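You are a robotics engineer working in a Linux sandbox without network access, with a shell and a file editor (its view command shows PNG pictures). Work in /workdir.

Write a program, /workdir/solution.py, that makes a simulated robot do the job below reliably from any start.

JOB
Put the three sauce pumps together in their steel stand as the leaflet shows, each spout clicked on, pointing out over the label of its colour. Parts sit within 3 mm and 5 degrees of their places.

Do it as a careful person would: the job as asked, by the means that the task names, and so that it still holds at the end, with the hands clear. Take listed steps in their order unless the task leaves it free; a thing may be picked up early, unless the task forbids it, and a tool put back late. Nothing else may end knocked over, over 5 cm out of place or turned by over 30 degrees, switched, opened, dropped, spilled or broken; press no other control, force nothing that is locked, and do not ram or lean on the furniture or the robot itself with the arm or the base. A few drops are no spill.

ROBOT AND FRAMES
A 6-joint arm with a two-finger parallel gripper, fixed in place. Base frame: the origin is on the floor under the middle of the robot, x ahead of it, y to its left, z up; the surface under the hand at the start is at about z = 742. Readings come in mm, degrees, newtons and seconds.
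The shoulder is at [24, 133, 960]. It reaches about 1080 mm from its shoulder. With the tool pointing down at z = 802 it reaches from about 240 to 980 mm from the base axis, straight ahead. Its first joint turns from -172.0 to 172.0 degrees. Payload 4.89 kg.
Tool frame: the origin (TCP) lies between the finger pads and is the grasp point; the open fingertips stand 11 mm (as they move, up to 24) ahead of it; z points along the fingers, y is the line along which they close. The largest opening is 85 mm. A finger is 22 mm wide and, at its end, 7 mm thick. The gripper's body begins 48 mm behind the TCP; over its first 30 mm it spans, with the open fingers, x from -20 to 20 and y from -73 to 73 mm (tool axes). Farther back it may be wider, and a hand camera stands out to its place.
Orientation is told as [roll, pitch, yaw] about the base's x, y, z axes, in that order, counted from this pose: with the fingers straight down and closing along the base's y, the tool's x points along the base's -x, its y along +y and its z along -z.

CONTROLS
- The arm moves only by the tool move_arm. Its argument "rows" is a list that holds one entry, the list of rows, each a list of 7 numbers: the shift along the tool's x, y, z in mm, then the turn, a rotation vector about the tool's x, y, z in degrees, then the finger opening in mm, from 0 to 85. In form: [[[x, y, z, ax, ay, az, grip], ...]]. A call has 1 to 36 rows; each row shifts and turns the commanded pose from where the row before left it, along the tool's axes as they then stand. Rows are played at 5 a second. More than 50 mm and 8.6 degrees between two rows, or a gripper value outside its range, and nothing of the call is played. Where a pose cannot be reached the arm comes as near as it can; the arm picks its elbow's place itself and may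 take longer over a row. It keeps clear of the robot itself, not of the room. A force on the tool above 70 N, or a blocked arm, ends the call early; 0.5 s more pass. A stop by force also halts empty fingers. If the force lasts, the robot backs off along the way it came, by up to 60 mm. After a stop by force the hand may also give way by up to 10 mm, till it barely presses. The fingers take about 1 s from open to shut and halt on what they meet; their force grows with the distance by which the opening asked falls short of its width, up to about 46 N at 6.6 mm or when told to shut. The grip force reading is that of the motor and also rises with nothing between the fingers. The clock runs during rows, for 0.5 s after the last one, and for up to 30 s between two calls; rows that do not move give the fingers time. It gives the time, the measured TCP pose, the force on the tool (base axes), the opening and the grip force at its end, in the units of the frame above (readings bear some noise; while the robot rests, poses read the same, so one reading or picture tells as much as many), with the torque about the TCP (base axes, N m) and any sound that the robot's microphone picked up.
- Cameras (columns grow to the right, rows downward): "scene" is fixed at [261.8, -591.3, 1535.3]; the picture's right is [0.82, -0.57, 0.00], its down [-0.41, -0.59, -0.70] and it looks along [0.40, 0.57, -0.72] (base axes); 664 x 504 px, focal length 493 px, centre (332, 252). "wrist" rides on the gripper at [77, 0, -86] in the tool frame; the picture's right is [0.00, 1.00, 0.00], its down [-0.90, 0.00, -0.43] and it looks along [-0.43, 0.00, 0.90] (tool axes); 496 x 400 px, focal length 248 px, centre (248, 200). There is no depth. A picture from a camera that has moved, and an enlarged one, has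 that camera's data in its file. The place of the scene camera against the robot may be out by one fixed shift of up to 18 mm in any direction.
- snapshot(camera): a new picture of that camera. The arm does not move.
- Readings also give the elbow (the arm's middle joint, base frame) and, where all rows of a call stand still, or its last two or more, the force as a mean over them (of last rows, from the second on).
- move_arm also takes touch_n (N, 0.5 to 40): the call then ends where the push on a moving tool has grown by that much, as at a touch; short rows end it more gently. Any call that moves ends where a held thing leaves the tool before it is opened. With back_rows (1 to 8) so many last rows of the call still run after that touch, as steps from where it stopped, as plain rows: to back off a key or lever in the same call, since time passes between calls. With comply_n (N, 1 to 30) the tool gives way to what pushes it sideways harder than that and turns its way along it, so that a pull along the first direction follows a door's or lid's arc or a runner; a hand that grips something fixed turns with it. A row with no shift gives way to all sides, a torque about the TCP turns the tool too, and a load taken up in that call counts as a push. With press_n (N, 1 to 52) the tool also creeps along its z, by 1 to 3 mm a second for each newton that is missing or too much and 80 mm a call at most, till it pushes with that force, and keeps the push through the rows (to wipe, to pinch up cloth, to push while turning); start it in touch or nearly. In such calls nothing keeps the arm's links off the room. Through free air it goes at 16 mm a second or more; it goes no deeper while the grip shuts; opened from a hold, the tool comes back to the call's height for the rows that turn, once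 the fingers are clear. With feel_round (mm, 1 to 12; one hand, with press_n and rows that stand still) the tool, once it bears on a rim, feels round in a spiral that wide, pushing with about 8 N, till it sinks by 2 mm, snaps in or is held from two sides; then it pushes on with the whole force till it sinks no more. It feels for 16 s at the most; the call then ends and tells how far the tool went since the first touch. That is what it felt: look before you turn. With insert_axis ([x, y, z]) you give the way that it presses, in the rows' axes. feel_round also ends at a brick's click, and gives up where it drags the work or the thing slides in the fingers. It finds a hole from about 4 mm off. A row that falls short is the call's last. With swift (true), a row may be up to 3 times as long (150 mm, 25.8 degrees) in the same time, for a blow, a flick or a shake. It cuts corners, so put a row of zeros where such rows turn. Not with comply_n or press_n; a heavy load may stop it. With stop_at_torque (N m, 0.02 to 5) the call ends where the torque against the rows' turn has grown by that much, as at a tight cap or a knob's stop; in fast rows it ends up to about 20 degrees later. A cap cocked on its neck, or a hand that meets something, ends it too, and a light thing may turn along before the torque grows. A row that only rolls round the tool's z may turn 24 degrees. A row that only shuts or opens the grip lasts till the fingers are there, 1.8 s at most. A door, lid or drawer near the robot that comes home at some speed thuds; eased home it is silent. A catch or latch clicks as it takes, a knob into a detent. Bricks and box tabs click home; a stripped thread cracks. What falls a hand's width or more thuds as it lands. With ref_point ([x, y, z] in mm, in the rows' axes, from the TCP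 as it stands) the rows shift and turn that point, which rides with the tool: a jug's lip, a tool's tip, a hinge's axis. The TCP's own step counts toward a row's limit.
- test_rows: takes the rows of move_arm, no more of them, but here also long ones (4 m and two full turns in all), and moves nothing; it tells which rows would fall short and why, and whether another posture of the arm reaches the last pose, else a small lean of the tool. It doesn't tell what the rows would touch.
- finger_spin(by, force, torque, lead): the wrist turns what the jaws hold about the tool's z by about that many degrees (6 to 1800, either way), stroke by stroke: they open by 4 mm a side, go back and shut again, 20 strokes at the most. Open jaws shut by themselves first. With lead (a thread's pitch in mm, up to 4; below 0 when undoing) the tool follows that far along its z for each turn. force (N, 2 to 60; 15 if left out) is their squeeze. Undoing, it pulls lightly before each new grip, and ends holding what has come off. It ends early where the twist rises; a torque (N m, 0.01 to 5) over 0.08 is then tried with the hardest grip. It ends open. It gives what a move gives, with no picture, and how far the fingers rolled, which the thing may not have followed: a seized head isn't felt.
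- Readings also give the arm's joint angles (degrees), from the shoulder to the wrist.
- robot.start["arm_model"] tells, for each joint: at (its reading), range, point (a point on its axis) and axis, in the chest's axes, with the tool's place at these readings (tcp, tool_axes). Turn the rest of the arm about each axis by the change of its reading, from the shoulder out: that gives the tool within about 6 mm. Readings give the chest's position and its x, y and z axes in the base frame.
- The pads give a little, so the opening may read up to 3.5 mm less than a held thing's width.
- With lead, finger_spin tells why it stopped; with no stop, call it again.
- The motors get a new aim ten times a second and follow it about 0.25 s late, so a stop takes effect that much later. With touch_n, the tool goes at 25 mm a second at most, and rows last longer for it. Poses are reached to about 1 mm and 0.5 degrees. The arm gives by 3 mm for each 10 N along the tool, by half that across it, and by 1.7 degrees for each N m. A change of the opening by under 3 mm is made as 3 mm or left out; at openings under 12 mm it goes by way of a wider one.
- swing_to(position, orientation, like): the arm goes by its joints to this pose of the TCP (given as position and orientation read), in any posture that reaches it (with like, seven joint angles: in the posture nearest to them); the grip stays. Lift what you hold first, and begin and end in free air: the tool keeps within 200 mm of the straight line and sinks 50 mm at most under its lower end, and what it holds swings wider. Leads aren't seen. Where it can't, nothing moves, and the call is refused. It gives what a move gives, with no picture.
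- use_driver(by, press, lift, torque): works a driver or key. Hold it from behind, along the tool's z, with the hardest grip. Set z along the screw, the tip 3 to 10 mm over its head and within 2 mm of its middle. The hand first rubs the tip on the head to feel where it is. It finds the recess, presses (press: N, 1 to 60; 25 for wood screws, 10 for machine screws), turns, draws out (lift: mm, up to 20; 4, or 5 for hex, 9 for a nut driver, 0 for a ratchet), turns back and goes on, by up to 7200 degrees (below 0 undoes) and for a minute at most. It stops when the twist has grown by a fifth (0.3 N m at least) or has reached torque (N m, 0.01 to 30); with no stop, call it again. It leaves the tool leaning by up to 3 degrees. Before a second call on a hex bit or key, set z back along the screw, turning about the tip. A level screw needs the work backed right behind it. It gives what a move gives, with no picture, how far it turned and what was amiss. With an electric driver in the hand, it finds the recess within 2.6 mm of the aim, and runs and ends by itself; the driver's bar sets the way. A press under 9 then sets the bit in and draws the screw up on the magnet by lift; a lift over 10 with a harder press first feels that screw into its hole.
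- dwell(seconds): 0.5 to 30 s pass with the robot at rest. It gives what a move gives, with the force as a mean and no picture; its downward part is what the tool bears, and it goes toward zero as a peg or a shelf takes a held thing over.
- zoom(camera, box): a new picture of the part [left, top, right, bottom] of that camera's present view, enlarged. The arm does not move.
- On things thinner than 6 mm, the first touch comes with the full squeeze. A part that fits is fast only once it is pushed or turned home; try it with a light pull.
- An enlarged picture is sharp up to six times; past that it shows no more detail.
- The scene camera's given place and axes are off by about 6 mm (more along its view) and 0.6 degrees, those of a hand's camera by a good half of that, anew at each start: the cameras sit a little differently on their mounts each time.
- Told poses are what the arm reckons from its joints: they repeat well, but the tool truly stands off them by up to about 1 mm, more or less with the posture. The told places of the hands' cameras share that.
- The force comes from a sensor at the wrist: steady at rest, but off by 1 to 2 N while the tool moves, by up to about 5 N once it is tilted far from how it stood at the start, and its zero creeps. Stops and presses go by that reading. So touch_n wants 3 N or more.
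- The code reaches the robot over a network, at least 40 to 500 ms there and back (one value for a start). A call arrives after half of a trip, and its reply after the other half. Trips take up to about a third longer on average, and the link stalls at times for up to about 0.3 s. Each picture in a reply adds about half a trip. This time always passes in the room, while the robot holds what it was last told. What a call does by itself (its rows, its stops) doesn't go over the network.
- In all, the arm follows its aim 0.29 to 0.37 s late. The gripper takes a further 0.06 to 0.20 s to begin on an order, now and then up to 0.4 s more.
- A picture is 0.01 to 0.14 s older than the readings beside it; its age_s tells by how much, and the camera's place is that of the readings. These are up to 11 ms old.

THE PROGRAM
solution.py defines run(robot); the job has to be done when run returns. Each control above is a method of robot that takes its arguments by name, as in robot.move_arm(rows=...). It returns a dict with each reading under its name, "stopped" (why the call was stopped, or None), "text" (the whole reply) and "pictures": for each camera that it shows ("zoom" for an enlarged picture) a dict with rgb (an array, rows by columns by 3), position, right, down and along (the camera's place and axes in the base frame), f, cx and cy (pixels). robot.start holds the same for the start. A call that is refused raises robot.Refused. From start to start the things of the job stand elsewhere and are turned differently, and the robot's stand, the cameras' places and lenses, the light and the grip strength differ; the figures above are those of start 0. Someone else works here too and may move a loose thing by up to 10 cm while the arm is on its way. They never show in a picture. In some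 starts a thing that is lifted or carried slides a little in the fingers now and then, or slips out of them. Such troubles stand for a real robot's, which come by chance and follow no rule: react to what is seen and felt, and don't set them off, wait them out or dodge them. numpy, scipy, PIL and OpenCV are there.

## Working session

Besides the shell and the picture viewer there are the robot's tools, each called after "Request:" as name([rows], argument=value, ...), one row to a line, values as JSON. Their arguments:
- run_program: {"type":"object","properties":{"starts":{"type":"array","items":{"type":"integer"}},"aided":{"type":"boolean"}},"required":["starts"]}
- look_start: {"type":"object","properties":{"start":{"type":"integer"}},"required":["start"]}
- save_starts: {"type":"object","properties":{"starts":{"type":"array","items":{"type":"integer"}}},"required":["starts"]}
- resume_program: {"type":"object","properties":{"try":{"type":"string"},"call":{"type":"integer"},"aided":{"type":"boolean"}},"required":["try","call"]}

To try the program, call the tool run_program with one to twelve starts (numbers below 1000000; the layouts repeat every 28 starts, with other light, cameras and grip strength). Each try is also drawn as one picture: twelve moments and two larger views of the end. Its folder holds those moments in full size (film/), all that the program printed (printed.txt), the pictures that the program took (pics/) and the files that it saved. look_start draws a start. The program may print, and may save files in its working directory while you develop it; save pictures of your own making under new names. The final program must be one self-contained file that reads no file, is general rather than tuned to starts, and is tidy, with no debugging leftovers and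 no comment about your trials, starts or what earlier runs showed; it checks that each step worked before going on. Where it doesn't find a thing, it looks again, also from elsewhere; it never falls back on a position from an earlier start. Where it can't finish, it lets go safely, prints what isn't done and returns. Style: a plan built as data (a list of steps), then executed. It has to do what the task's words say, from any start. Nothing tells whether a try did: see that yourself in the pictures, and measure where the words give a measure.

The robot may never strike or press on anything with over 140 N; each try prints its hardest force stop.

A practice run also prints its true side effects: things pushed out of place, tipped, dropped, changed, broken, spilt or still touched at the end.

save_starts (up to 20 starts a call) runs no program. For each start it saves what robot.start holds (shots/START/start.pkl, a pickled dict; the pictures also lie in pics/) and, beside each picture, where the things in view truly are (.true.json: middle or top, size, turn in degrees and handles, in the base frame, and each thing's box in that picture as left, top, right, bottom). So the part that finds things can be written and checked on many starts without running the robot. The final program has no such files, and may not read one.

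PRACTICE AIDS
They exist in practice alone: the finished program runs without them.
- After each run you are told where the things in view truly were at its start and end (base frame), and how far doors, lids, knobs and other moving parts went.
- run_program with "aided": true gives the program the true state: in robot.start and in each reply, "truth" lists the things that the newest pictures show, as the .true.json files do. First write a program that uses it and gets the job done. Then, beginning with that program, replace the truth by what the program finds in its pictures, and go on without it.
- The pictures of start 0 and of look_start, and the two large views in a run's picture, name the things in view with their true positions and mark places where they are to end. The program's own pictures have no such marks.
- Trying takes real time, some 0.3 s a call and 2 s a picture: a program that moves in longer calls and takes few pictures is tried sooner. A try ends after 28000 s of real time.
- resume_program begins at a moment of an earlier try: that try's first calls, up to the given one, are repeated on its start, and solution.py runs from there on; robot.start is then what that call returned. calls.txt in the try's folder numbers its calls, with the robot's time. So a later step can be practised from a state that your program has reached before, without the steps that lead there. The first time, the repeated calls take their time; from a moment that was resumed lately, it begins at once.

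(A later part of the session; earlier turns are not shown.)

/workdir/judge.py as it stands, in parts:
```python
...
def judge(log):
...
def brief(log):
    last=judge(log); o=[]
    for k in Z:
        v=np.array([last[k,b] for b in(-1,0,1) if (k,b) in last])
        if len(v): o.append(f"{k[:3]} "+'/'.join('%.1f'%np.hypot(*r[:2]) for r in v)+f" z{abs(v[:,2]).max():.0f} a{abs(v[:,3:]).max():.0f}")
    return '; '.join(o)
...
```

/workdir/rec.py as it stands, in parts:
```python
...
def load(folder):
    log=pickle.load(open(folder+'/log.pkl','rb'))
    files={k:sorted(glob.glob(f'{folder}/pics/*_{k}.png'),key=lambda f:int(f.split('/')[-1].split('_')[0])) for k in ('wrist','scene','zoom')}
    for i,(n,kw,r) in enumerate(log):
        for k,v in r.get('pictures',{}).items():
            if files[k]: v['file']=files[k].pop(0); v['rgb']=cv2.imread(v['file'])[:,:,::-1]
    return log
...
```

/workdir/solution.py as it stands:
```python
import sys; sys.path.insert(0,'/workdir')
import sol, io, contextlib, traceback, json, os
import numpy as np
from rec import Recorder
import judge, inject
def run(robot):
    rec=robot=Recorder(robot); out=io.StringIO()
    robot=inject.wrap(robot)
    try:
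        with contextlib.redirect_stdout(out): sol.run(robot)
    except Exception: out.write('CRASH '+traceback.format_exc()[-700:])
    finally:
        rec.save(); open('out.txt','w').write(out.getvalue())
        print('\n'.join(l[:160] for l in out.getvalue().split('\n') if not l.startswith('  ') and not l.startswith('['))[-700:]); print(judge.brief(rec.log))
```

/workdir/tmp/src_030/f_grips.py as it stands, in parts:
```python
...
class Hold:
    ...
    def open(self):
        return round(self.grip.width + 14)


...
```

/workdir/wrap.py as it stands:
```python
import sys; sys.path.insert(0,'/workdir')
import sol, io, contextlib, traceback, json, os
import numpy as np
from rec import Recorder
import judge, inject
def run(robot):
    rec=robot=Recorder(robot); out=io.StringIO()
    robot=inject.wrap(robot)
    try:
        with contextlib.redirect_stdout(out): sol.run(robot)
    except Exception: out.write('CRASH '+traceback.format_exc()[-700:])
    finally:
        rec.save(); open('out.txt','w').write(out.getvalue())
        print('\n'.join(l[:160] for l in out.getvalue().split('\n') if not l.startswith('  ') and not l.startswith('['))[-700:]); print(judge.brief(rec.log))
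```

Request:
run_program(starts=[22,7,2,4,18,19,23], aided=true)

```text
start 22: the program ran to its end; ended at 748 s after 336 calls; force stops 0; side effects: none; picture: runs/030_start22/film.png
truly, at the start (base frame, mm): sauce pump stand middle [576.0, 69.0, 766.0], turned -166.0 degrees; sauce pot middle [810.0, 141.0, 786.0], turned -48.0 degrees; pump lid middle [565.0, 246.0, 755.0], turned 1.0 degrees; pump barrel middle [659.0, -78.0, 796.0], turned -70.0 degrees; pump plunger middle [698.0, -279.0, 798.0], turned -100.0 degrees; sauce pot middle [848.0, 345.0, 786.0], turned -82.0 degrees; pump lid middle [716.0, 376.0, 755.0], turned 160.0 degrees; pump barrel middle [907.0, -259.0, 794.0], turned -115.0 degrees; pump plunger middle [759.0, -290.0, 798.0], turned -100.0 degrees; sauce pot middle [790.0, 509.0, 785.0], turned -100.0 degrees; pump lid middle [593.0, 485.0, 754.0], turned 179.0 degrees; pump barrel middle [857.0, 29.0, 796.0], turned 99.0 degrees; pump plunger middle [820.0, -300.0, 798.0], turned -100.0 degrees; red spout middle [780.0, -127.0, 755.0], turned -11.0 degrees; yellow spout middle [521.0, -310.0, 754.0], turned -2.0 degrees; brown spout middle [499.0, -160.0, 754.0], turned 49.0 degrees
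truly, at the end (base frame, mm): sauce pump stand middle [576.0, 69.0, 766.0], turned -166.0 degrees; sauce pot middle [576.0, 70.0, 794.0], turned 14.0 degrees; pump lid middle [659.0, 91.0, 846.0], turned -166.0 degrees; pump barrel middle [571.0, 93.0, 818.0], turned -55.0 degrees; pump plunger middle [654.0, 113.0, 866.0], turned -57.0 degrees; sauce pot middle [660.0, 91.0, 794.0], turned -166.0 degrees; pump lid middle [576.0, 71.0, 845.0], turned -166.0 degrees; pump barrel middle [487.0, 71.0, 818.0], turned -86.0 degrees; pump plunger middle [571.0, 93.0, 866.0], turned -61.0 degrees; sauce pot middle [493.0, 49.0, 793.0], turned 14.0 degrees; pump lid middle [492.0, 50.0, 845.0], turned -166.0 degrees; pump barrel middle [653.0, 112.0, 819.0], turned 109.0 degrees; pump plunger middle [487.0, 71.0, 865.0], turned -91.0 degrees; red spout middle [648.0, 134.0, 922.0], turned -166.0 degrees; yellow spout middle [565.0, 115.0, 921.0], turned -166.0 degrees; brown spout middle [481.0, 93.0, 920.0], turned -166.0 degrees
Trouble (fit the barrel of pump 1): the barrel slipped out of the fingers.
SEARCH barrel [857.  28. 796.] 0.6 [857.  28. 798.] 0 0.58 True 91
SLID plunger 0.79 [ 1.1 -0.5 -3.  -0.1  0.3  0.3]
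SHORT plunger 57.1
Trouble (fit the spout of pump 3): the brown spout slipped out of the fingers.
SEARCH brown spout [ 526. -335.  752.] 0.57 [ 532. -350.  755.] 5 0.72 True -170
NOT SITTING yellow spout 0.73 [1.6 1.2 2.3] [-0.4 -1.   0.2]
All three pumps are together.

pot 1.3/1.0/1.0 z1 a0; lid 1.3/2.0/1.9 z1 a0; bar 1.3/2.5/1.3 z1 a0; plu 1.6/2.5/1.3 z2 a0; spo 1.0/2.5/1.5 z2 a0

start 7: the program ran to its end; ended at 635 s after 310 calls; force stops 0; side effects: none; picture: runs/030_start7/film.png
truly, at the start (base frame, mm): sauce pump stand middle [630.0, 42.0, 766.0], turned -87.0 degrees; sauce pot middle [884.0, 295.0, 786.0], turned -174.0 degrees; pump lid middle [564.0, 271.0, 755.0], turned -19.0 degrees; pump barrel middle [910.0, -401.0, 794.0], turned -164.0 degrees; pump plunger middle [688.0, -313.0, 798.0], turned -81.0 degrees; sauce pot middle [728.0, 282.0, 786.0], turned 128.0 degrees; pump lid middle [808.0, 430.0, 755.0], turned -47.0 degrees; pump barrel middle [791.0, -15.0, 796.0], turned -142.0 degrees; pump plunger middle [750.0, -304.0, 798.0], turned -81.0 degrees; sauce pot middle [667.0, 518.0, 785.0], turned -93.0 degrees; pump lid middle [560.0, 396.0, 755.0], turned -105.0 degrees; pump barrel middle [837.0, -81.0, 796.0], turned 99.0 degrees; pump plunger middle [811.0, -294.0, 798.0], turned -81.0 degrees; red spout middle [541.0, -162.0, 754.0], turned 24.0 degrees; yellow spout middle [737.0, -130.0, 755.0], turned 180.0 degrees; brown spout middle [561.0, -294.0, 755.0], turned -53.0 degrees
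truly, at the end (base frame, mm): sauce pump stand middle [630.0, 42.0, 766.0], turned -87.0 degrees; sauce pot middle [634.0, -44.0, 794.0], turned 93.0 degrees; pump lid middle [633.0, -44.0, 846.0], turned -87.0 degrees; pump barrel middle [611.0, -45.0, 819.0], turned -139.0 degrees; pump plunger middle [607.0, 41.0, 866.0], turned -72.0 degrees; sauce pot middle [626.0, 128.0, 794.0], turned 92.0 degrees; pump lid middle [626.0, 128.0, 846.0], turned -88.0 degrees; pump barrel middle [606.0, 41.0, 819.0], turned -139.0 degrees; pump plunger middle [611.0, -45.0, 866.0], turned -57.0 degrees; sauce pot middle [630.0, 42.0, 794.0], turned -88.0 degrees; pump lid middle [629.0, 42.0, 846.0], turned -88.0 degrees; pump barrel middle [604.0, 127.0, 819.0], turned 116.0 degrees; pump plunger middle [604.0, 128.0, 866.0], turned -58.0 degrees; red spout middle [582.0, 127.0, 922.0], turned -88.0 degrees; yellow spout middle [584.0, 40.0, 922.0], turned -87.0 degrees; brown spout middle [589.0, -46.0, 922.0], turned -87.0 degrees
SLID pot 0.77 [-0.1 -0.7 14.8  0.4  0.   0.1]
JIGGLE barrel 0.2
SLID yellow spout 0.66 [-0.1 -0.  -0.4 -0.5 -0.7 -7.8]
NOT SITTING yellow spout 0.79 [ 0.2 -1.8  2.1] [-0.2  0.9  0.3]
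NOT SITTING brown spout 0.67 [ 0.9  2.4 -1.9] [-0.5  0.8  0.2]
All three pumps are together.

pot 0.5/0.0/0.5 z0 a1; lid 0.5/1.0/1.5 z0 a1; bar 0.7/1.8/1.3 z0 a0; plu 1.4/0.8/1.3 z1 a0; spo 1.8/1.3/0.8 z0 a1

start 2: the program ran to its end; ended at 733 s after 376 calls; force stops 0; side effects: none; picture: runs/030_start2/film.png
truly, at the start (base frame, mm): sauce pump stand middle [525.0, 31.0, 766.0], turned 49.0 degrees; sauce pot middle [816.0, 189.0, 786.0], turned 71.0 degrees; pump lid middle [607.0, 264.0, 755.0], turned 113.0 degrees; pump barrel middle [724.0, -20.0, 796.0], turned -6.0 degrees; pump plunger middle [680.0, -240.0, 798.0], turned -98.0 degrees; sauce pot middle [761.0, 317.0, 786.0], turned 34.0 degrees; pump lid middle [557.0, 382.0, 755.0], turned -63.0 degrees; pump barrel middle [769.0, -102.0, 796.0], turned 38.0 degrees; pump plunger middle [742.0, -249.0, 798.0], turned -98.0 degrees; sauce pot middle [845.0, 476.0, 786.0], turned 171.0 degrees; pump lid middle [672.0, 551.0, 753.0], turned 105.0 degrees; pump barrel middle [944.0, -248.0, 756.0], turned 89.0 degrees; pump plunger middle [803.0, -258.0, 798.0], turned -98.0 degrees; red spout middle [840.0, -87.0, 755.0], turned -173.0 degrees; yellow spout middle [549.0, -236.0, 755.0], turned -37.0 degrees; brown spout middle [742.0, 59.0, 755.0], turned 89.0 degrees
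truly, at the end (base frame, mm): sauce pump stand middle [525.0, 31.0, 766.0], turned 49.0 degrees; sauce pot middle [469.0, -34.0, 793.0], turned 49.0 degrees; pump lid middle [468.0, -34.0, 845.0], turned 49.0 degrees; pump barrel middle [484.0, -49.0, 818.0], turned -17.0 degrees; pump plunger middle [483.0, -49.0, 865.0], turned -86.0 degrees; sauce pot middle [525.0, 31.0, 794.0], turned 49.0 degrees; pump lid middle [581.0, 95.0, 846.0], turned 49.0 degrees; pump barrel middle [540.0, 17.0, 818.0], turned 40.0 degrees; pump plunger middle [596.0, 81.0, 866.0], turned -69.0 degrees; sauce pot middle [581.0, 95.0, 794.0], turned 49.0 degrees; pump lid middle [524.0, 31.0, 845.0], turned 49.0 degrees; pump barrel middle [597.0, 81.0, 819.0], turned 124.0 degrees; pump plunger middle [540.0, 16.0, 866.0], turned -85.0 degrees; red spout middle [500.0, -64.0, 920.0], turned 48.0 degrees; yellow spout middle [556.0, 1.0, 921.0], turned 48.0 degrees; brown spout middle [613.0, 66.0, 922.0], turned 49.0 degrees
SLID lid 0.8 [ 0.9  0.  -1.6 -0.3 -3.3 -2.5]
SLID lid 0.79 [-0.1  0.2 -1.8 -0.1  4.1  0.3]
SLID barrel 0.72 [ 0.7 -0.9 -1.5 -0.3 -0.   4.9]
STOPOVER barrel 87 86
NOT SITTING red spout 0.79 [ 0.8 -2.  -0. ] [1.2 0.2 1. ]
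SLID yellow spout 0.72 [ 0.3 -0.9 -1.2 -0.1  0.8  5. ]
NOT SITTING yellow spout 0.77 [ 0.7 -2.   0.3] [ 0.7  0.3 -0.7]
NOT SITTING red spout 0.75 [ 1.3 -1.6 -0.8] [1.2 0.3 0.3]
NOT SITTING brown spout 0.75 [ 1.3 -1.4 -2. ] [0.9 0.6 0.3]
All three pumps are together.

pot 0.5/0.0/1.1 z1 a0; lid 0.5/1.0/1.1 z1 a0; bar 1.3/1.8/1.3 z1 a0; plu 2.3/1.8/2.3 z2 a1; spo 2.4/2.9/2.4 z2 a1

start 4: the program ran to its end; ended at 683 s after 355 calls; force stops 0; side effects: none; picture: runs/030_start4/film.png
truly, at the start (base frame, mm): sauce pump stand middle [608.0, -99.0, 766.0], turned -82.0 degrees; sauce pot middle [779.0, -50.0, 786.0], turned 137.0 degrees; pump lid middle [745.0, 167.0, 755.0], turned 157.0 degrees; pump barrel middle [721.0, -298.0, 800.0], turned -93.0 degrees; pump plunger middle [718.0, -360.0, 798.0], turned -93.0 degrees; sauce pot middle [695.0, 377.0, 786.0], turned -16.0 degrees; pump lid middle [399.0, 20.0, 753.0], turned -37.0 degrees; pump barrel middle [951.0, -422.0, 794.0], turned 112.0 degrees; pump plunger middle [780.0, -363.0, 798.0], turned -93.0 degrees; sauce pot middle [978.0, 202.0, 785.0], turned 157.0 degrees; pump lid middle [585.0, 337.0, 755.0], turned 174.0 degrees; pump barrel middle [851.0, -463.0, 796.0], turned -11.0 degrees; pump plunger middle [842.0, -365.0, 798.0], turned -93.0 degrees; red spout middle [607.0, -312.0, 755.0], turned 165.0 degrees; yellow spout middle [524.0, -408.0, 754.0], turned -84.0 degrees; brown spout middle [739.0, -173.0, 755.0], turned -23.0 degrees
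truly, at the end (base frame, mm): sauce pump stand middle [608.0, -99.0, 766.0], turned -82.0 degrees; sauce pot middle [609.0, -99.0, 794.0], turned 98.0 degrees; pump lid middle [620.0, -184.0, 846.0], turned -81.0 degrees; pump barrel middle [573.0, -17.0, 819.0], turned -67.0 degrees; pump plunger middle [599.0, -188.0, 866.0], turned -96.0 degrees; sauce pot middle [596.0, -14.0, 794.0], turned -82.0 degrees; pump lid middle [595.0, -14.0, 846.0], turned -82.0 degrees; pump barrel middle [599.0, -187.0, 819.0], turned 105.0 degrees; pump plunger middle [573.0, -17.0, 867.0], turned -81.0 degrees; sauce pot middle [621.0, -184.0, 794.0], turned -81.0 degrees; pump lid middle [609.0, -99.0, 846.0], turned -82.0 degrees; pump barrel middle [587.0, -103.0, 819.0], turned 11.0 degrees; pump plunger middle [587.0, -103.0, 867.0], turned -82.0 degrees; red spout middle [552.0, -21.0, 922.0], turned -82.0 degrees; yellow spout middle [565.0, -106.0, 922.0], turned -82.0 degrees; brown spout middle [577.0, -191.0, 922.0], turned -81.0 degrees
MOVED pot 0.13
NOT SITTING red spout 0.78 [0.4 2.5 0.4] [-1.4  0.1 -0.2]
NOT SITTING yellow spout 0.81 [1.3 1.9 0.7] [-0.6  0.4  0.8]
All three pumps are together.

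pot 0.3/1.0/1.1 z0 a1; lid 1.1/1.0/0.3 z0 a1; bar 1.0/1.3/1.1 z0 a0; plu 1.0/1.3/1.2 z1 a1; spo 1.1/1.6/1.5 z0 a1

start 18: the program ran to its end; ended at 918 s after 383 calls; force stops 0; side effects: none; picture: runs/030_start18/film.png
truly, at the start (base frame, mm): sauce pump stand middle [465.0, -501.0, 766.0], turned -132.0 degrees; sauce pot middle [644.0, -505.0, 786.0], turned 141.0 degrees; pump lid middle [566.0, -287.0, 755.0], turned 71.0 degrees; pump barrel middle [559.0, -598.0, 796.0], turned 41.0 degrees; pump plunger middle [284.0, -727.0, 798.0], turned -130.0 degrees; sauce pot middle [753.0, -387.0, 786.0], turned -153.0 degrees; pump lid middle [675.0, -222.0, 755.0], turned -152.0 degrees; pump barrel middle [511.0, -644.0, 796.0], turned -49.0 degrees; pump plunger middle [332.0, -767.0, 798.0], turned -130.0 degrees; sauce pot middle [900.0, -217.0, 786.0], turned 53.0 degrees; pump lid middle [801.0, -87.0, 754.0], turned 169.0 degrees; pump barrel middle [363.0, -360.0, 794.0], turned 91.0 degrees; pump plunger middle [379.0, -807.0, 798.0], turned -130.0 degrees; red spout middle [231.0, -567.0, 756.0], turned 41.0 degrees; yellow spout middle [213.0, -659.0, 755.0], turned 57.0 degrees; brown spout middle [262.0, -478.0, 754.0], turned -94.0 degrees
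truly, at the end (base frame, mm): sauce pump stand middle [465.0, -501.0, 766.0], turned -132.0 degrees; sauce pot middle [407.0, -565.0, 794.0], turned -132.0 degrees; pump lid middle [464.0, -501.0, 846.0], turned -131.0 degrees; pump barrel middle [391.0, -550.0, 819.0], turned 31.0 degrees; pump plunger middle [447.0, -486.0, 866.0], turned -117.0 degrees; sauce pot middle [465.0, -501.0, 794.0], turned -132.0 degrees; pump lid middle [521.0, -436.0, 846.0], turned -132.0 degrees; pump barrel middle [447.0, -486.0, 819.0], turned -30.0 degrees; pump plunger middle [504.0, -422.0, 866.0], turned -113.0 degrees; sauce pot middle [521.0, -436.0, 794.0], turned 48.0 degrees; pump lid middle [408.0, -564.0, 846.0], turned -132.0 degrees; pump barrel middle [504.0, -421.0, 819.0], turned 95.0 degrees; pump plunger middle [390.0, -551.0, 866.0], turned -116.0 degrees; red spout middle [488.0, -407.0, 922.0], turned -132.0 degrees; yellow spout middle [430.0, -471.0, 922.0], turned -132.0 degrees; brown spout middle [374.0, -536.0, 922.0], turned -132.0 degrees
SLID pot 0.63 [ 0.2  0.  -6.3  0.4  0.3 -0. ]
SLID pot 0.74 [ 0.3 -0.1 -2.8  0.  -0.9  0.2]
SEARCH lid [ 476. -287.  754.] 0.61 [ 476. -287.  754.] 1 0.66 False 137
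SLID lid 0.72 [ 0.3  1.1  0.3 -0.4 -3.6 -0.5]
SLID plunger 0.74 [ 1.   0.2  1.5  0.4  0.6 -4.8]
Trouble (fit the spout of pump 1): the red spout slipped out of the fingers.
SEARCH red spout [ 224. -551.  752.] 0.67 [ 224. -551.  755.] 0 0.64 False 131
STOPOVER yellow spout 0 0
SLID brown spout 0.63 [-1.6 -0.1  0.3  1.  -2.3  5.3]
NOT SITTING red spout 0.69 [ 0.2  2.  -1.2] [-0.4  0.7  0.5]
NOT SITTING brown spout 0.6 [ 0.4  1.9 -0.7] [-0.7  0.2 -0.9]
All three pumps are together.

pot 1.9/0.0/0.4 z0 a0; lid 1.9/1.0/1.2 z0 a1; bar 2.4/1.5/0.2 z0 a0; plu 2.1/1.5/1.2 z1 a0; spo 1.3/1.7/1.0 z0 a0

start 19: the program ran to its end; ended at 656 s after 286 calls; force stops 0; side effects: none; picture: runs/030_start19/film.png
truly, at the start (base frame, mm): sauce pump stand middle [671.0, -98.0, 766.0], turned -91.0 degrees; sauce pot middle [843.0, 384.0, 785.0], turned -89.0 degrees; pump lid middle [469.0, 7.0, 753.0], turned -1.0 degrees; pump barrel middle [934.0, -368.0, 794.0], turned -8.0 degrees; pump plunger middle [705.0, -349.0, 798.0], turned -92.0 degrees; sauce pot middle [793.0, 164.0, 786.0], turned -22.0 degrees; pump lid middle [624.0, 138.0, 755.0], turned -164.0 degrees; pump barrel middle [415.0, -160.0, 794.0], turned 117.0 degrees; pump plunger middle [767.0, -351.0, 798.0], turned -92.0 degrees; sauce pot middle [909.0, 242.0, 786.0], turned -14.0 degrees; pump lid middle [654.0, 340.0, 755.0], turned 96.0 degrees; pump barrel middle [827.0, -61.0, 796.0], turned -91.0 degrees; pump plunger middle [828.0, -353.0, 798.0], turned -92.0 degrees; red spout middle [555.0, -294.0, 754.0], turned 120.0 degrees; yellow spout middle [567.0, -386.0, 755.0], turned -103.0 degrees; brown spout middle [823.0, -183.0, 755.0], turned 7.0 degrees
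truly, at the end (base frame, mm): sauce pump stand middle [671.0, -98.0, 766.0], turned -91.0 degrees; sauce pot middle [671.0, -13.0, 794.0], turned -91.0 degrees; pump lid middle [671.0, -98.0, 846.0], turned -90.0 degrees; pump barrel middle [647.0, -184.0, 819.0], turned -14.0 degrees; pump plunger middle [648.0, -98.0, 866.0], turned -75.0 degrees; sauce pot middle [671.0, -99.0, 794.0], turned -90.0 degrees; pump lid middle [671.0, -12.0, 846.0], turned -91.0 degrees; pump barrel middle [648.0, -98.0, 819.0], turned 155.0 degrees; pump plunger middle [649.0, -12.0, 866.0], turned -76.0 degrees; sauce pot middle [670.0, -184.0, 794.0], turned -91.0 degrees; pump lid middle [670.0, -184.0, 846.0], turned -91.0 degrees; pump barrel middle [648.0, -12.0, 819.0], turned -93.0 degrees; pump plunger middle [647.0, -184.0, 866.0], turned -90.0 degrees; red spout middle [627.0, -12.0, 922.0], turned -91.0 degrees; yellow spout middle [626.0, -98.0, 922.0], turned -91.0 degrees; brown spout middle [625.0, -184.0, 922.0], turned -90.0 degrees
SLID pot 0.72 [-1.  -0.1 -3.7 -0.  -0.3  0.1]
JIGGLE barrel 0.7
All three pumps are together.

pot 1.9/1.0/0.5 z0 a1; lid 1.5/0.0/0.5 z0 a1; bar 2.4/0.9/0.4 z0 a0; plu 1.4/0.9/0.4 z1 a0; spo 1.1/0.8/0.8 z0 a1

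start 23: the program ran to its end; ended at 731 s after 316 calls; force stops 0; side effects: none; picture: runs/030_start23/film.png
truly, at the start (base frame, mm): sauce pump stand middle [607.0, -105.0, 766.0], turned 72.0 degrees; sauce pot middle [718.0, 112.0, 786.0], turned -94.0 degrees; pump lid middle [466.0, 108.0, 755.0], turned -75.0 degrees; pump barrel middle [519.0, -317.0, 796.0], turned 153.0 degrees; pump plunger middle [616.0, -402.0, 798.0], turned -92.0 degrees; sauce pot middle [778.0, 229.0, 786.0], turned -59.0 degrees; pump lid middle [508.0, 208.0, 755.0], turned -77.0 degrees; pump barrel middle [752.0, -92.0, 796.0], turned -141.0 degrees; pump plunger middle [678.0, -404.0, 798.0], turned -92.0 degrees; sauce pot middle [796.0, 338.0, 786.0], turned -93.0 degrees; pump lid middle [452.0, 365.0, 754.0], turned -59.0 degrees; pump barrel middle [393.0, -185.0, 794.0], turned -13.0 degrees; pump plunger middle [739.0, -407.0, 798.0], turned -92.0 degrees; red spout middle [538.0, -399.0, 755.0], turned -176.0 degrees; yellow spout middle [371.0, -366.0, 754.0], turned -48.0 degrees; brown spout middle [422.0, -8.0, 754.0], turned -26.0 degrees
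truly, at the end (base frame, mm): sauce pump stand middle [607.0, -105.0, 766.0], turned 72.0 degrees; sauce pot middle [580.0, -186.0, 794.0], turned -108.0 degrees; pump lid middle [580.0, -186.0, 846.0], turned 72.0 degrees; pump barrel middle [654.0, -30.0, 819.0], turned 180.0 degrees; pump plunger middle [627.0, -111.0, 866.0], turned -64.0 degrees; sauce pot middle [607.0, -104.0, 794.0], turned -108.0 degrees; pump lid middle [633.0, -23.0, 846.0], turned 72.0 degrees; pump barrel middle [600.0, -192.0, 819.0], turned -158.0 degrees; pump plunger middle [600.0, -192.0, 867.0], turned -92.0 degrees; sauce pot middle [634.0, -24.0, 794.0], turned -108.0 degrees; pump lid middle [607.0, -105.0, 846.0], turned 72.0 degrees; pump barrel middle [627.0, -111.0, 819.0], turned 23.0 degrees; pump plunger middle [654.0, -30.0, 866.0], turned -63.0 degrees; red spout middle [622.0, -199.0, 922.0], turned 72.0 degrees; yellow spout middle [648.0, -118.0, 922.0], turned 71.0 degrees; brown spout middle [675.0, -37.0, 922.0], turned 71.0 degrees
Trouble (fit the pot of pump 2): the fingers met something at the pot.
SEARCH pot [858. 191. 786.] 0.77 [858. 190. 786.] 0 0.84 False -56
SLID barrel 0.84 [ 0.9  0.7 -0.5  0.7 -0.   4.5]
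JIGGLE barrel 0.7
SLID plunger 0.81 [ 1.1  0.1 -1.5  0.3  0.   4.3]
All three pumps are together.

pot 1.0/1.0/1.0 z0 a0; lid 1.0/0.0/0.6 z0 a0; bar 2.3/1.4/0.7 z0 a0; plu 2.3/1.4/0.7 z1 a0; spo 2.0/1.8/1.2 z0 a1
```

```bash
cd /workdir && cat > t21.py <<'E'
import pickle,sys,numpy as np,judge
np.set_printoptions(suppress=True,precision=1,linewidth=180)
R={k:[] for k in judge.Z}
for f in sys.argv[1:]:
    try: log=pickle.load(open(f+'/log.pkl','rb'))
    except Exception: continue
    last=judge.judge(log)
    if len(last)<15: continue
    st=[t for n,k,r in log for t in r.get('truth') or [] if 'stand' in t['name']][-1]
    rel=(st['yaw']-np.degrees(np.arctan2(st['centre'][1],st['centre'][0]))+180)%360-180
    print(f[5:].ljust(12),'%4d'%rel,*[' '.join('%4.1f,%4.1f'%last[k,b][:2] for b in(-1,0,1))+' |' for k in ('pot','lid','barrel','spout')])
    for (k,b),v in last.items(): R[k].append(v[:2])
for k,v in R.items(): v=np.array(v); print(k,'mean',v.mean(0),'sd',v.std(0),'max',np.hypot(*v.T).max().round(1))
E
python t21.py runs/02[01]* runs/030*; grep -n "centre\|sits\|NOT SIT\|support\|push\|press" runs/030_start2/out.txt | cut -c1-200 | tail -48
```

```text
020_start18   -84  1.1,-1.2  0.0, 0.0  0.3,-0.3 |  0.4,-0.5  0.7,-0.7 -0.5,-0.9 |  0.6,-0.9  0.2,-0.5  0.5,-0.7 |  0.1,-1.7  0.5,-0.5 -2.1,-0.7 |
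020_start19   -82  0.1,-1.5  0.0, 0.0 -0.1, 0.5 |  0.1,-2.5  0.0, 0.0 -0.1,-0.5 | -0.5,-2.3  0.4, 0.2 -0.7,-0.3 | -3.1,-1.8  0.8,-0.2 -0.3, 0.3 |
020_start20   165  1.0,-1.6  0.0, 0.0 -0.7, 0.7 |  1.0,-1.6  0.4,-0.9  0.6, 0.1 |  0.7,-0.9  0.1,-0.3  0.7,-0.2 |  0.8,-0.8  0.1,-0.1  0.7,-0.1 |
020_start21   -85  0.1,-1.0  0.0, 0.0 -0.1,-0.0 |  1.1,-1.0 -1.0, 0.0 -0.1,-1.0 |  0.1,-1.8 -0.0,-0.8 -1.1,-0.8 |  0.1,-0.2 -0.0,-0.2 -1.1,-0.2 |
020_start24   -81  0.1, 0.0  0.0, 1.0 -0.1,-0.0 |  0.1,-1.0  0.0, 0.0 -0.1,-0.0 |  0.1,-0.8 -0.0, 0.2 -0.1, 0.2 |  0.1,-0.2 -0.0, 0.8 -1.1, 0.8 |
021_start17   -42  0.3,-0.5  0.0, 0.0 -0.3, 0.5 | -0.5,-1.1 -0.8,-0.5 -0.3, 0.5 | -0.3, 0.1 -0.6, 0.6 -1.0, 1.1 | -1.2,-0.3 -0.7, 0.7 -1.1, 1.2 |
021_start25   -84  0.0, 1.0  0.0, 0.0 -1.0,-0.0 | -1.0,-0.0  0.0, 0.0 -0.0,-1.0 | -0.2, 0.2 -0.2,-0.8 -0.2,-0.8 | -0.4,-0.2 -0.4,-0.2 -0.5,-0.2 |
021_start26   -88 -0.0,-0.5 -1.0, 0.1 -1.0,-0.5 | -1.0,-0.4 -0.1,-1.0 -1.0,-0.5 | -0.2,-1.3 -0.2,-0.8 -1.2,-1.3 | -0.4,-0.7 -0.4,-0.2 -1.4,-0.7 |
021_start27   -94 -0.3,-1.0  0.0, 0.0 -0.6,-0.1 | -0.3,-1.0  0.1,-1.0 -0.5,-1.1 |  0.2,-1.9 -0.7, 0.0 -0.2,-0.9 | -0.6,-0.5  0.6, 0.6 -0.9,-0.5 |
021_start6    153 -0.4,-0.9  0.0, 0.0 -0.1,-0.4 |  0.5,-0.5  0.9, 0.4 -0.1,-0.4 |  0.9, 0.2 -0.5, 0.3 -0.6,-0.2 |  0.9,-0.1  0.4, 0.4  0.3,-0.0 |
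030_start18   -84  0.3,-1.9  0.0, 0.0  0.3,-0.3 |  0.3,-1.9  0.7,-0.7 -1.1,-0.2 |  0.6,-2.3  0.9,-1.2 -0.2,-0.0 |  0.9,-1.0  1.1,-1.3  0.8, 0.6 |
030_start19   -82  1.1,-1.5  1.0, 0.0 -0.1, 0.5 |  0.1,-1.5  0.0, 0.0 -0.1, 0.5 |  0.5,-2.3  0.4,-0.8  0.3,-0.3 |  0.9,-0.7  0.8,-0.2  0.7, 0.3 |
030_start2     45  0.3,-0.4  0.0, 0.0 -1.1,-0.3 | -0.4, 0.4 -0.7, 0.8 -1.1,-0.3 | -1.2, 0.7 -0.7, 1.7 -1.1, 0.7 | -2.0, 1.3 -2.3, 1.7 -2.0, 1.3 |
030_start22  -172 -0.7,-1.0 -0.2,-1.0 -0.7,-0.7 |  0.2,-1.3 -0.5,-1.9  0.0,-1.9 |  1.0,-0.9 -1.0,-2.3 -0.2,-1.3 |  0.5,-0.9 -0.5,-2.5  0.3,-1.5 |
030_start23    81  0.7, 0.6  1.0, 0.3 -0.7,-0.6 |  0.7, 0.6  0.0, 0.0 -0.1, 0.6 |  1.2, 2.0  0.5, 1.3 -0.2, 0.7 |  1.3, 1.5  0.3, 1.8 -0.4, 1.1 |
030_start4    -72  0.3,-0.1  0.1, 1.0 -0.1, 1.0 |  0.1,-1.0  0.1, 1.0 -0.3, 0.1 |  0.0,-1.0  1.0, 0.8 -0.2, 1.0 |  1.1, 0.2  0.9, 1.2  0.7, 1.3 |
030_start7    -90  0.0, 0.5  0.0, 0.0 -0.0,-0.5 |  0.0, 0.5 -0.1,-1.0 -0.1,-1.5 | -0.1, 0.7 -0.3,-1.8 -0.2,-1.3 | -1.3, 1.3 -0.4,-1.2 -0.4,-0.7 |
pot mean [-0.  -0.2] sd [0.5 0.7] max 1.9
lid mean [-0.1 -0.5] sd [0.5 0.8] max 2.5
barrel mean [-0.1 -0.4] sd [0.6 1. ] max 2.5
plunger mean [-0.  -0.4] sd [0.8 1. ] max 2.5
spout mean [-0.2 -0. ] sd [1. 1.] max 3.6
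87:   sits barrel 0.83 [0.4 0.5 0.3] [ 0.1 -0.1 -0. ]
92:   support stand 0.57 [ 0.5 -0.9 -0.1];   support barrel 0.74 [0.6 0.1 0. ]; off 1.0
94:   push 1.4 [1.6 1.1 6.2] 
95:   centre [-0.2 -0.9] 0.0 [1.6 1.1 6.2]   centre [ 1.4 -0.5] -0.0 [1.  0.1 0.7]   centre [0.6 0.2] -0.0 [-0.1  1.   0. ]   centre [-0.7  0.8] -0.0 [-0.4  0.3  0.5]
96:   sits plunger 0.79 [0.5 0.9 0.9] [0.6 0.4 0. ]
101:   support stand 0.8 [0.4 0.2 0.1];   support barrel 0.78 [ 0.2 -0.2 -0. ]; off 3.4
103:   support stand 0.78 [-0.1 -0.1  0. ];   support barrel 0.75 [-0.  0. -0.]; off 1.4
105:   push 0.7 [1.6 0.8 5.6] 
106:   centre [-0.2  0.1] 0.0 [1.6 0.8 5.6]   centre [1.  0.1] -0.0 [0.7 0.6 4. ]   centre [1.3 0. ] -0.0 [-0.6  0.6  1.8]   centre [0.1 0. ] -0.0 [-0.8  0.3  1.2]
107:   sits plunger 0.79 [0.4 0.1 1. ] [0.5 0.4 0. ]
112:   support stand 0.81 [-0.4  0.3 -0. ];   support barrel 0.76 [-0.2  0.3  0. ]; off 3.6
114:   support stand 0.81 [ 0.2 -0.2 -0. ];   support barrel 0.75 [-0.  0.  0.]; off 0.5
116:   push 1.0 [1.3 0.1 7. ] 
117:   centre [-0.4 -1.5] -0.0 [1.3 0.1 7. ]   centre [ 0.3 -0.5] -0.0 [1.1 1.7 5.1]   centre [ 0.3 -0.5] -0.0 [0.8 1.3 3. ]
118:   sits plunger 0.76 [-0.5  0.9  0.4] [0.2 0.1 0. ]
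123:   support stand 0.79 [ 0.3 -0.6 -0. ];   support plunger 0.49 [-0.5  1.  -0. ]; off 1.1
125:   push 1.9 [ 0.1 -0.3  6.5] 
126:   centre [ 0.2 -1. ] 0.2 [ 0.1 -0.3  6.5]   centre [ 0.4 -0.8] -0.2 [-0.6  0.3  3.4]   centre [-0.2 -0.2] -0.2 [-1.3  1.1  3.6]
127:   sits red spout 0.82 [ 0.1 -0.1  2.1] [-0.1 -0.3 -0. ]
129:   press [-0.6  0.6  1.3] [-4.5  3.7 50.5] heard: snap
130:   sits red spout 0.78 [ 0.6 -2.   0.3] [0.9 0.  0.5]
131:NOT SITTING red spout 0.79 [ 0.8 -2.  -0. ] [1.2 0.2 1. ]
135:   centre [-1.8  1.3] -0.8 [-0.1  0.9  1.2]   centre [-0.4 -0.1] -0.3 [ 0.2 -0.2  0.7]
136:   sits red spout 0.78 [ 0.2 -0.1  0.8] [ 0.6  0.2 -0.2]
141:   support stand 0.86 [-0.4  0.4 -0. ];   support plunger 0.53 [0.4 0.6 0. ]; off 4.9
143:   support stand 0.86 [-0.   0.1  0. ];   support plunger 0.5 [ 0.1  0.  -0. ]; off 0.9
145:   push 1.4 [0.  0.  8.9] 
146:   centre [-1.1 -1.3] -0.2 [0.  0.  8.9]   centre [-0.2 -0.5] 0.3 [0.6 0.7 3.2]
147:   sits yellow spout 0.8 [ 0.3 -0.6  3.1] [-0.5  0.1 -0.6]
148:   sits yellow spout 0.74 [ 0.2 -0.5  2.5] [ 0.5  0.1 -0.6]
150:   press [-0.9 -0.1  1.7] [-3.8  2.  50.7] heard: snap
151:   sits yellow spout 0.79 [ 0.6 -1.8  0.9] [ 1.   0.4 -0.7]
152:NOT SITTING yellow spout 0.77 [ 0.7 -2.   0.3] [ 0.7  0.3 -0.7]
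156:   centre [-2.1  0.9] -0.2 [-1.1  0.3  0.6]   centre [-0.3  0.2] -0.2 [0.6 0.  0.4]
157:   sits yellow spout 0.8 [-0.6  0.3  1. ] [ 0.8  0.4 -0.8]
162:   support stand 0.78 [-0.1  0.2  0. ];   support plunger 0.63 [ 0.  -0.6  0. ]; off 1.5
164:   push 1.2 [0.8 0.1 8. ] 
165:   centre [0.1 0.2] 0.1 [0.8 0.1 8. ]   centre [-0.   0.3] 0.1 [-0.5  0.   5.5]   centre [0.1 0.2] -0.4 [-0.1  0.7  1.1]
166:   sits brown spout 0.78 [0.  0.1 1. ] [ 0.8 -0.  -0. ]
168:   press [-1.2  0.1  2. ] [-5.   1.1 50.8] heard: snap
169:   sits brown spout 0.75 [ 0.5 -0.7 -0.6] [0.9 0.1 0. ]
170:NOT SITTING red spout 0.75 [ 1.3 -1.6 -0.8] [1.2 0.3 0.3]
174:   centre [-1.2 -0.2] -0.1 [-0.5  0.2  1. ]   centre [-0.4  0.5] -0.1 [0.3 0.5 1.1]   centre [-0.1 -0.2] 0.4 [0.6 0.  0.6]
175:   sits red spout 0.77 [-0.3  0.2  0.7] [ 0.7  0.5 -0.7]
176:   sits yellow spout 0.79 [-0.5  0.2  0.8] [ 0.4  0.1 -0.9]
177:NOT SITTING brown spout 0.75 [ 1.3 -1.4 -2. ] [0.9 0.6 0.3]
181:   centre [-0.7  0.5] -0.1 [0.  0.2 1.1]   centre [ 0.  -0.1] -0.1 [ 0.5 -0.1  0.9]
182:   sits brown spout 0.77 [ 0.1  0.  -0.5] [ 0.7  0.  -0.1]
```

```bash
cd /workdir && python - <<'E'
s=open('wrap.py').read()
s=s.replace("if not l.startswith('  ') and not l.startswith('['))[-700:]); print(judge.brief(rec.log))","if l and not l.startswith(('  ','[','SLID','JIGGLE','STOPOVER','NOT SITTING')))[-700:]); print(judge.brief(rec.log),resource.getrusage(0).ru_maxrss//1024)").replace("import sol, io,","import resource, sol, io,")
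open('wrap.py','w').write(s)
E
cp wrap.py solution.py
```

```text
(no output)
```

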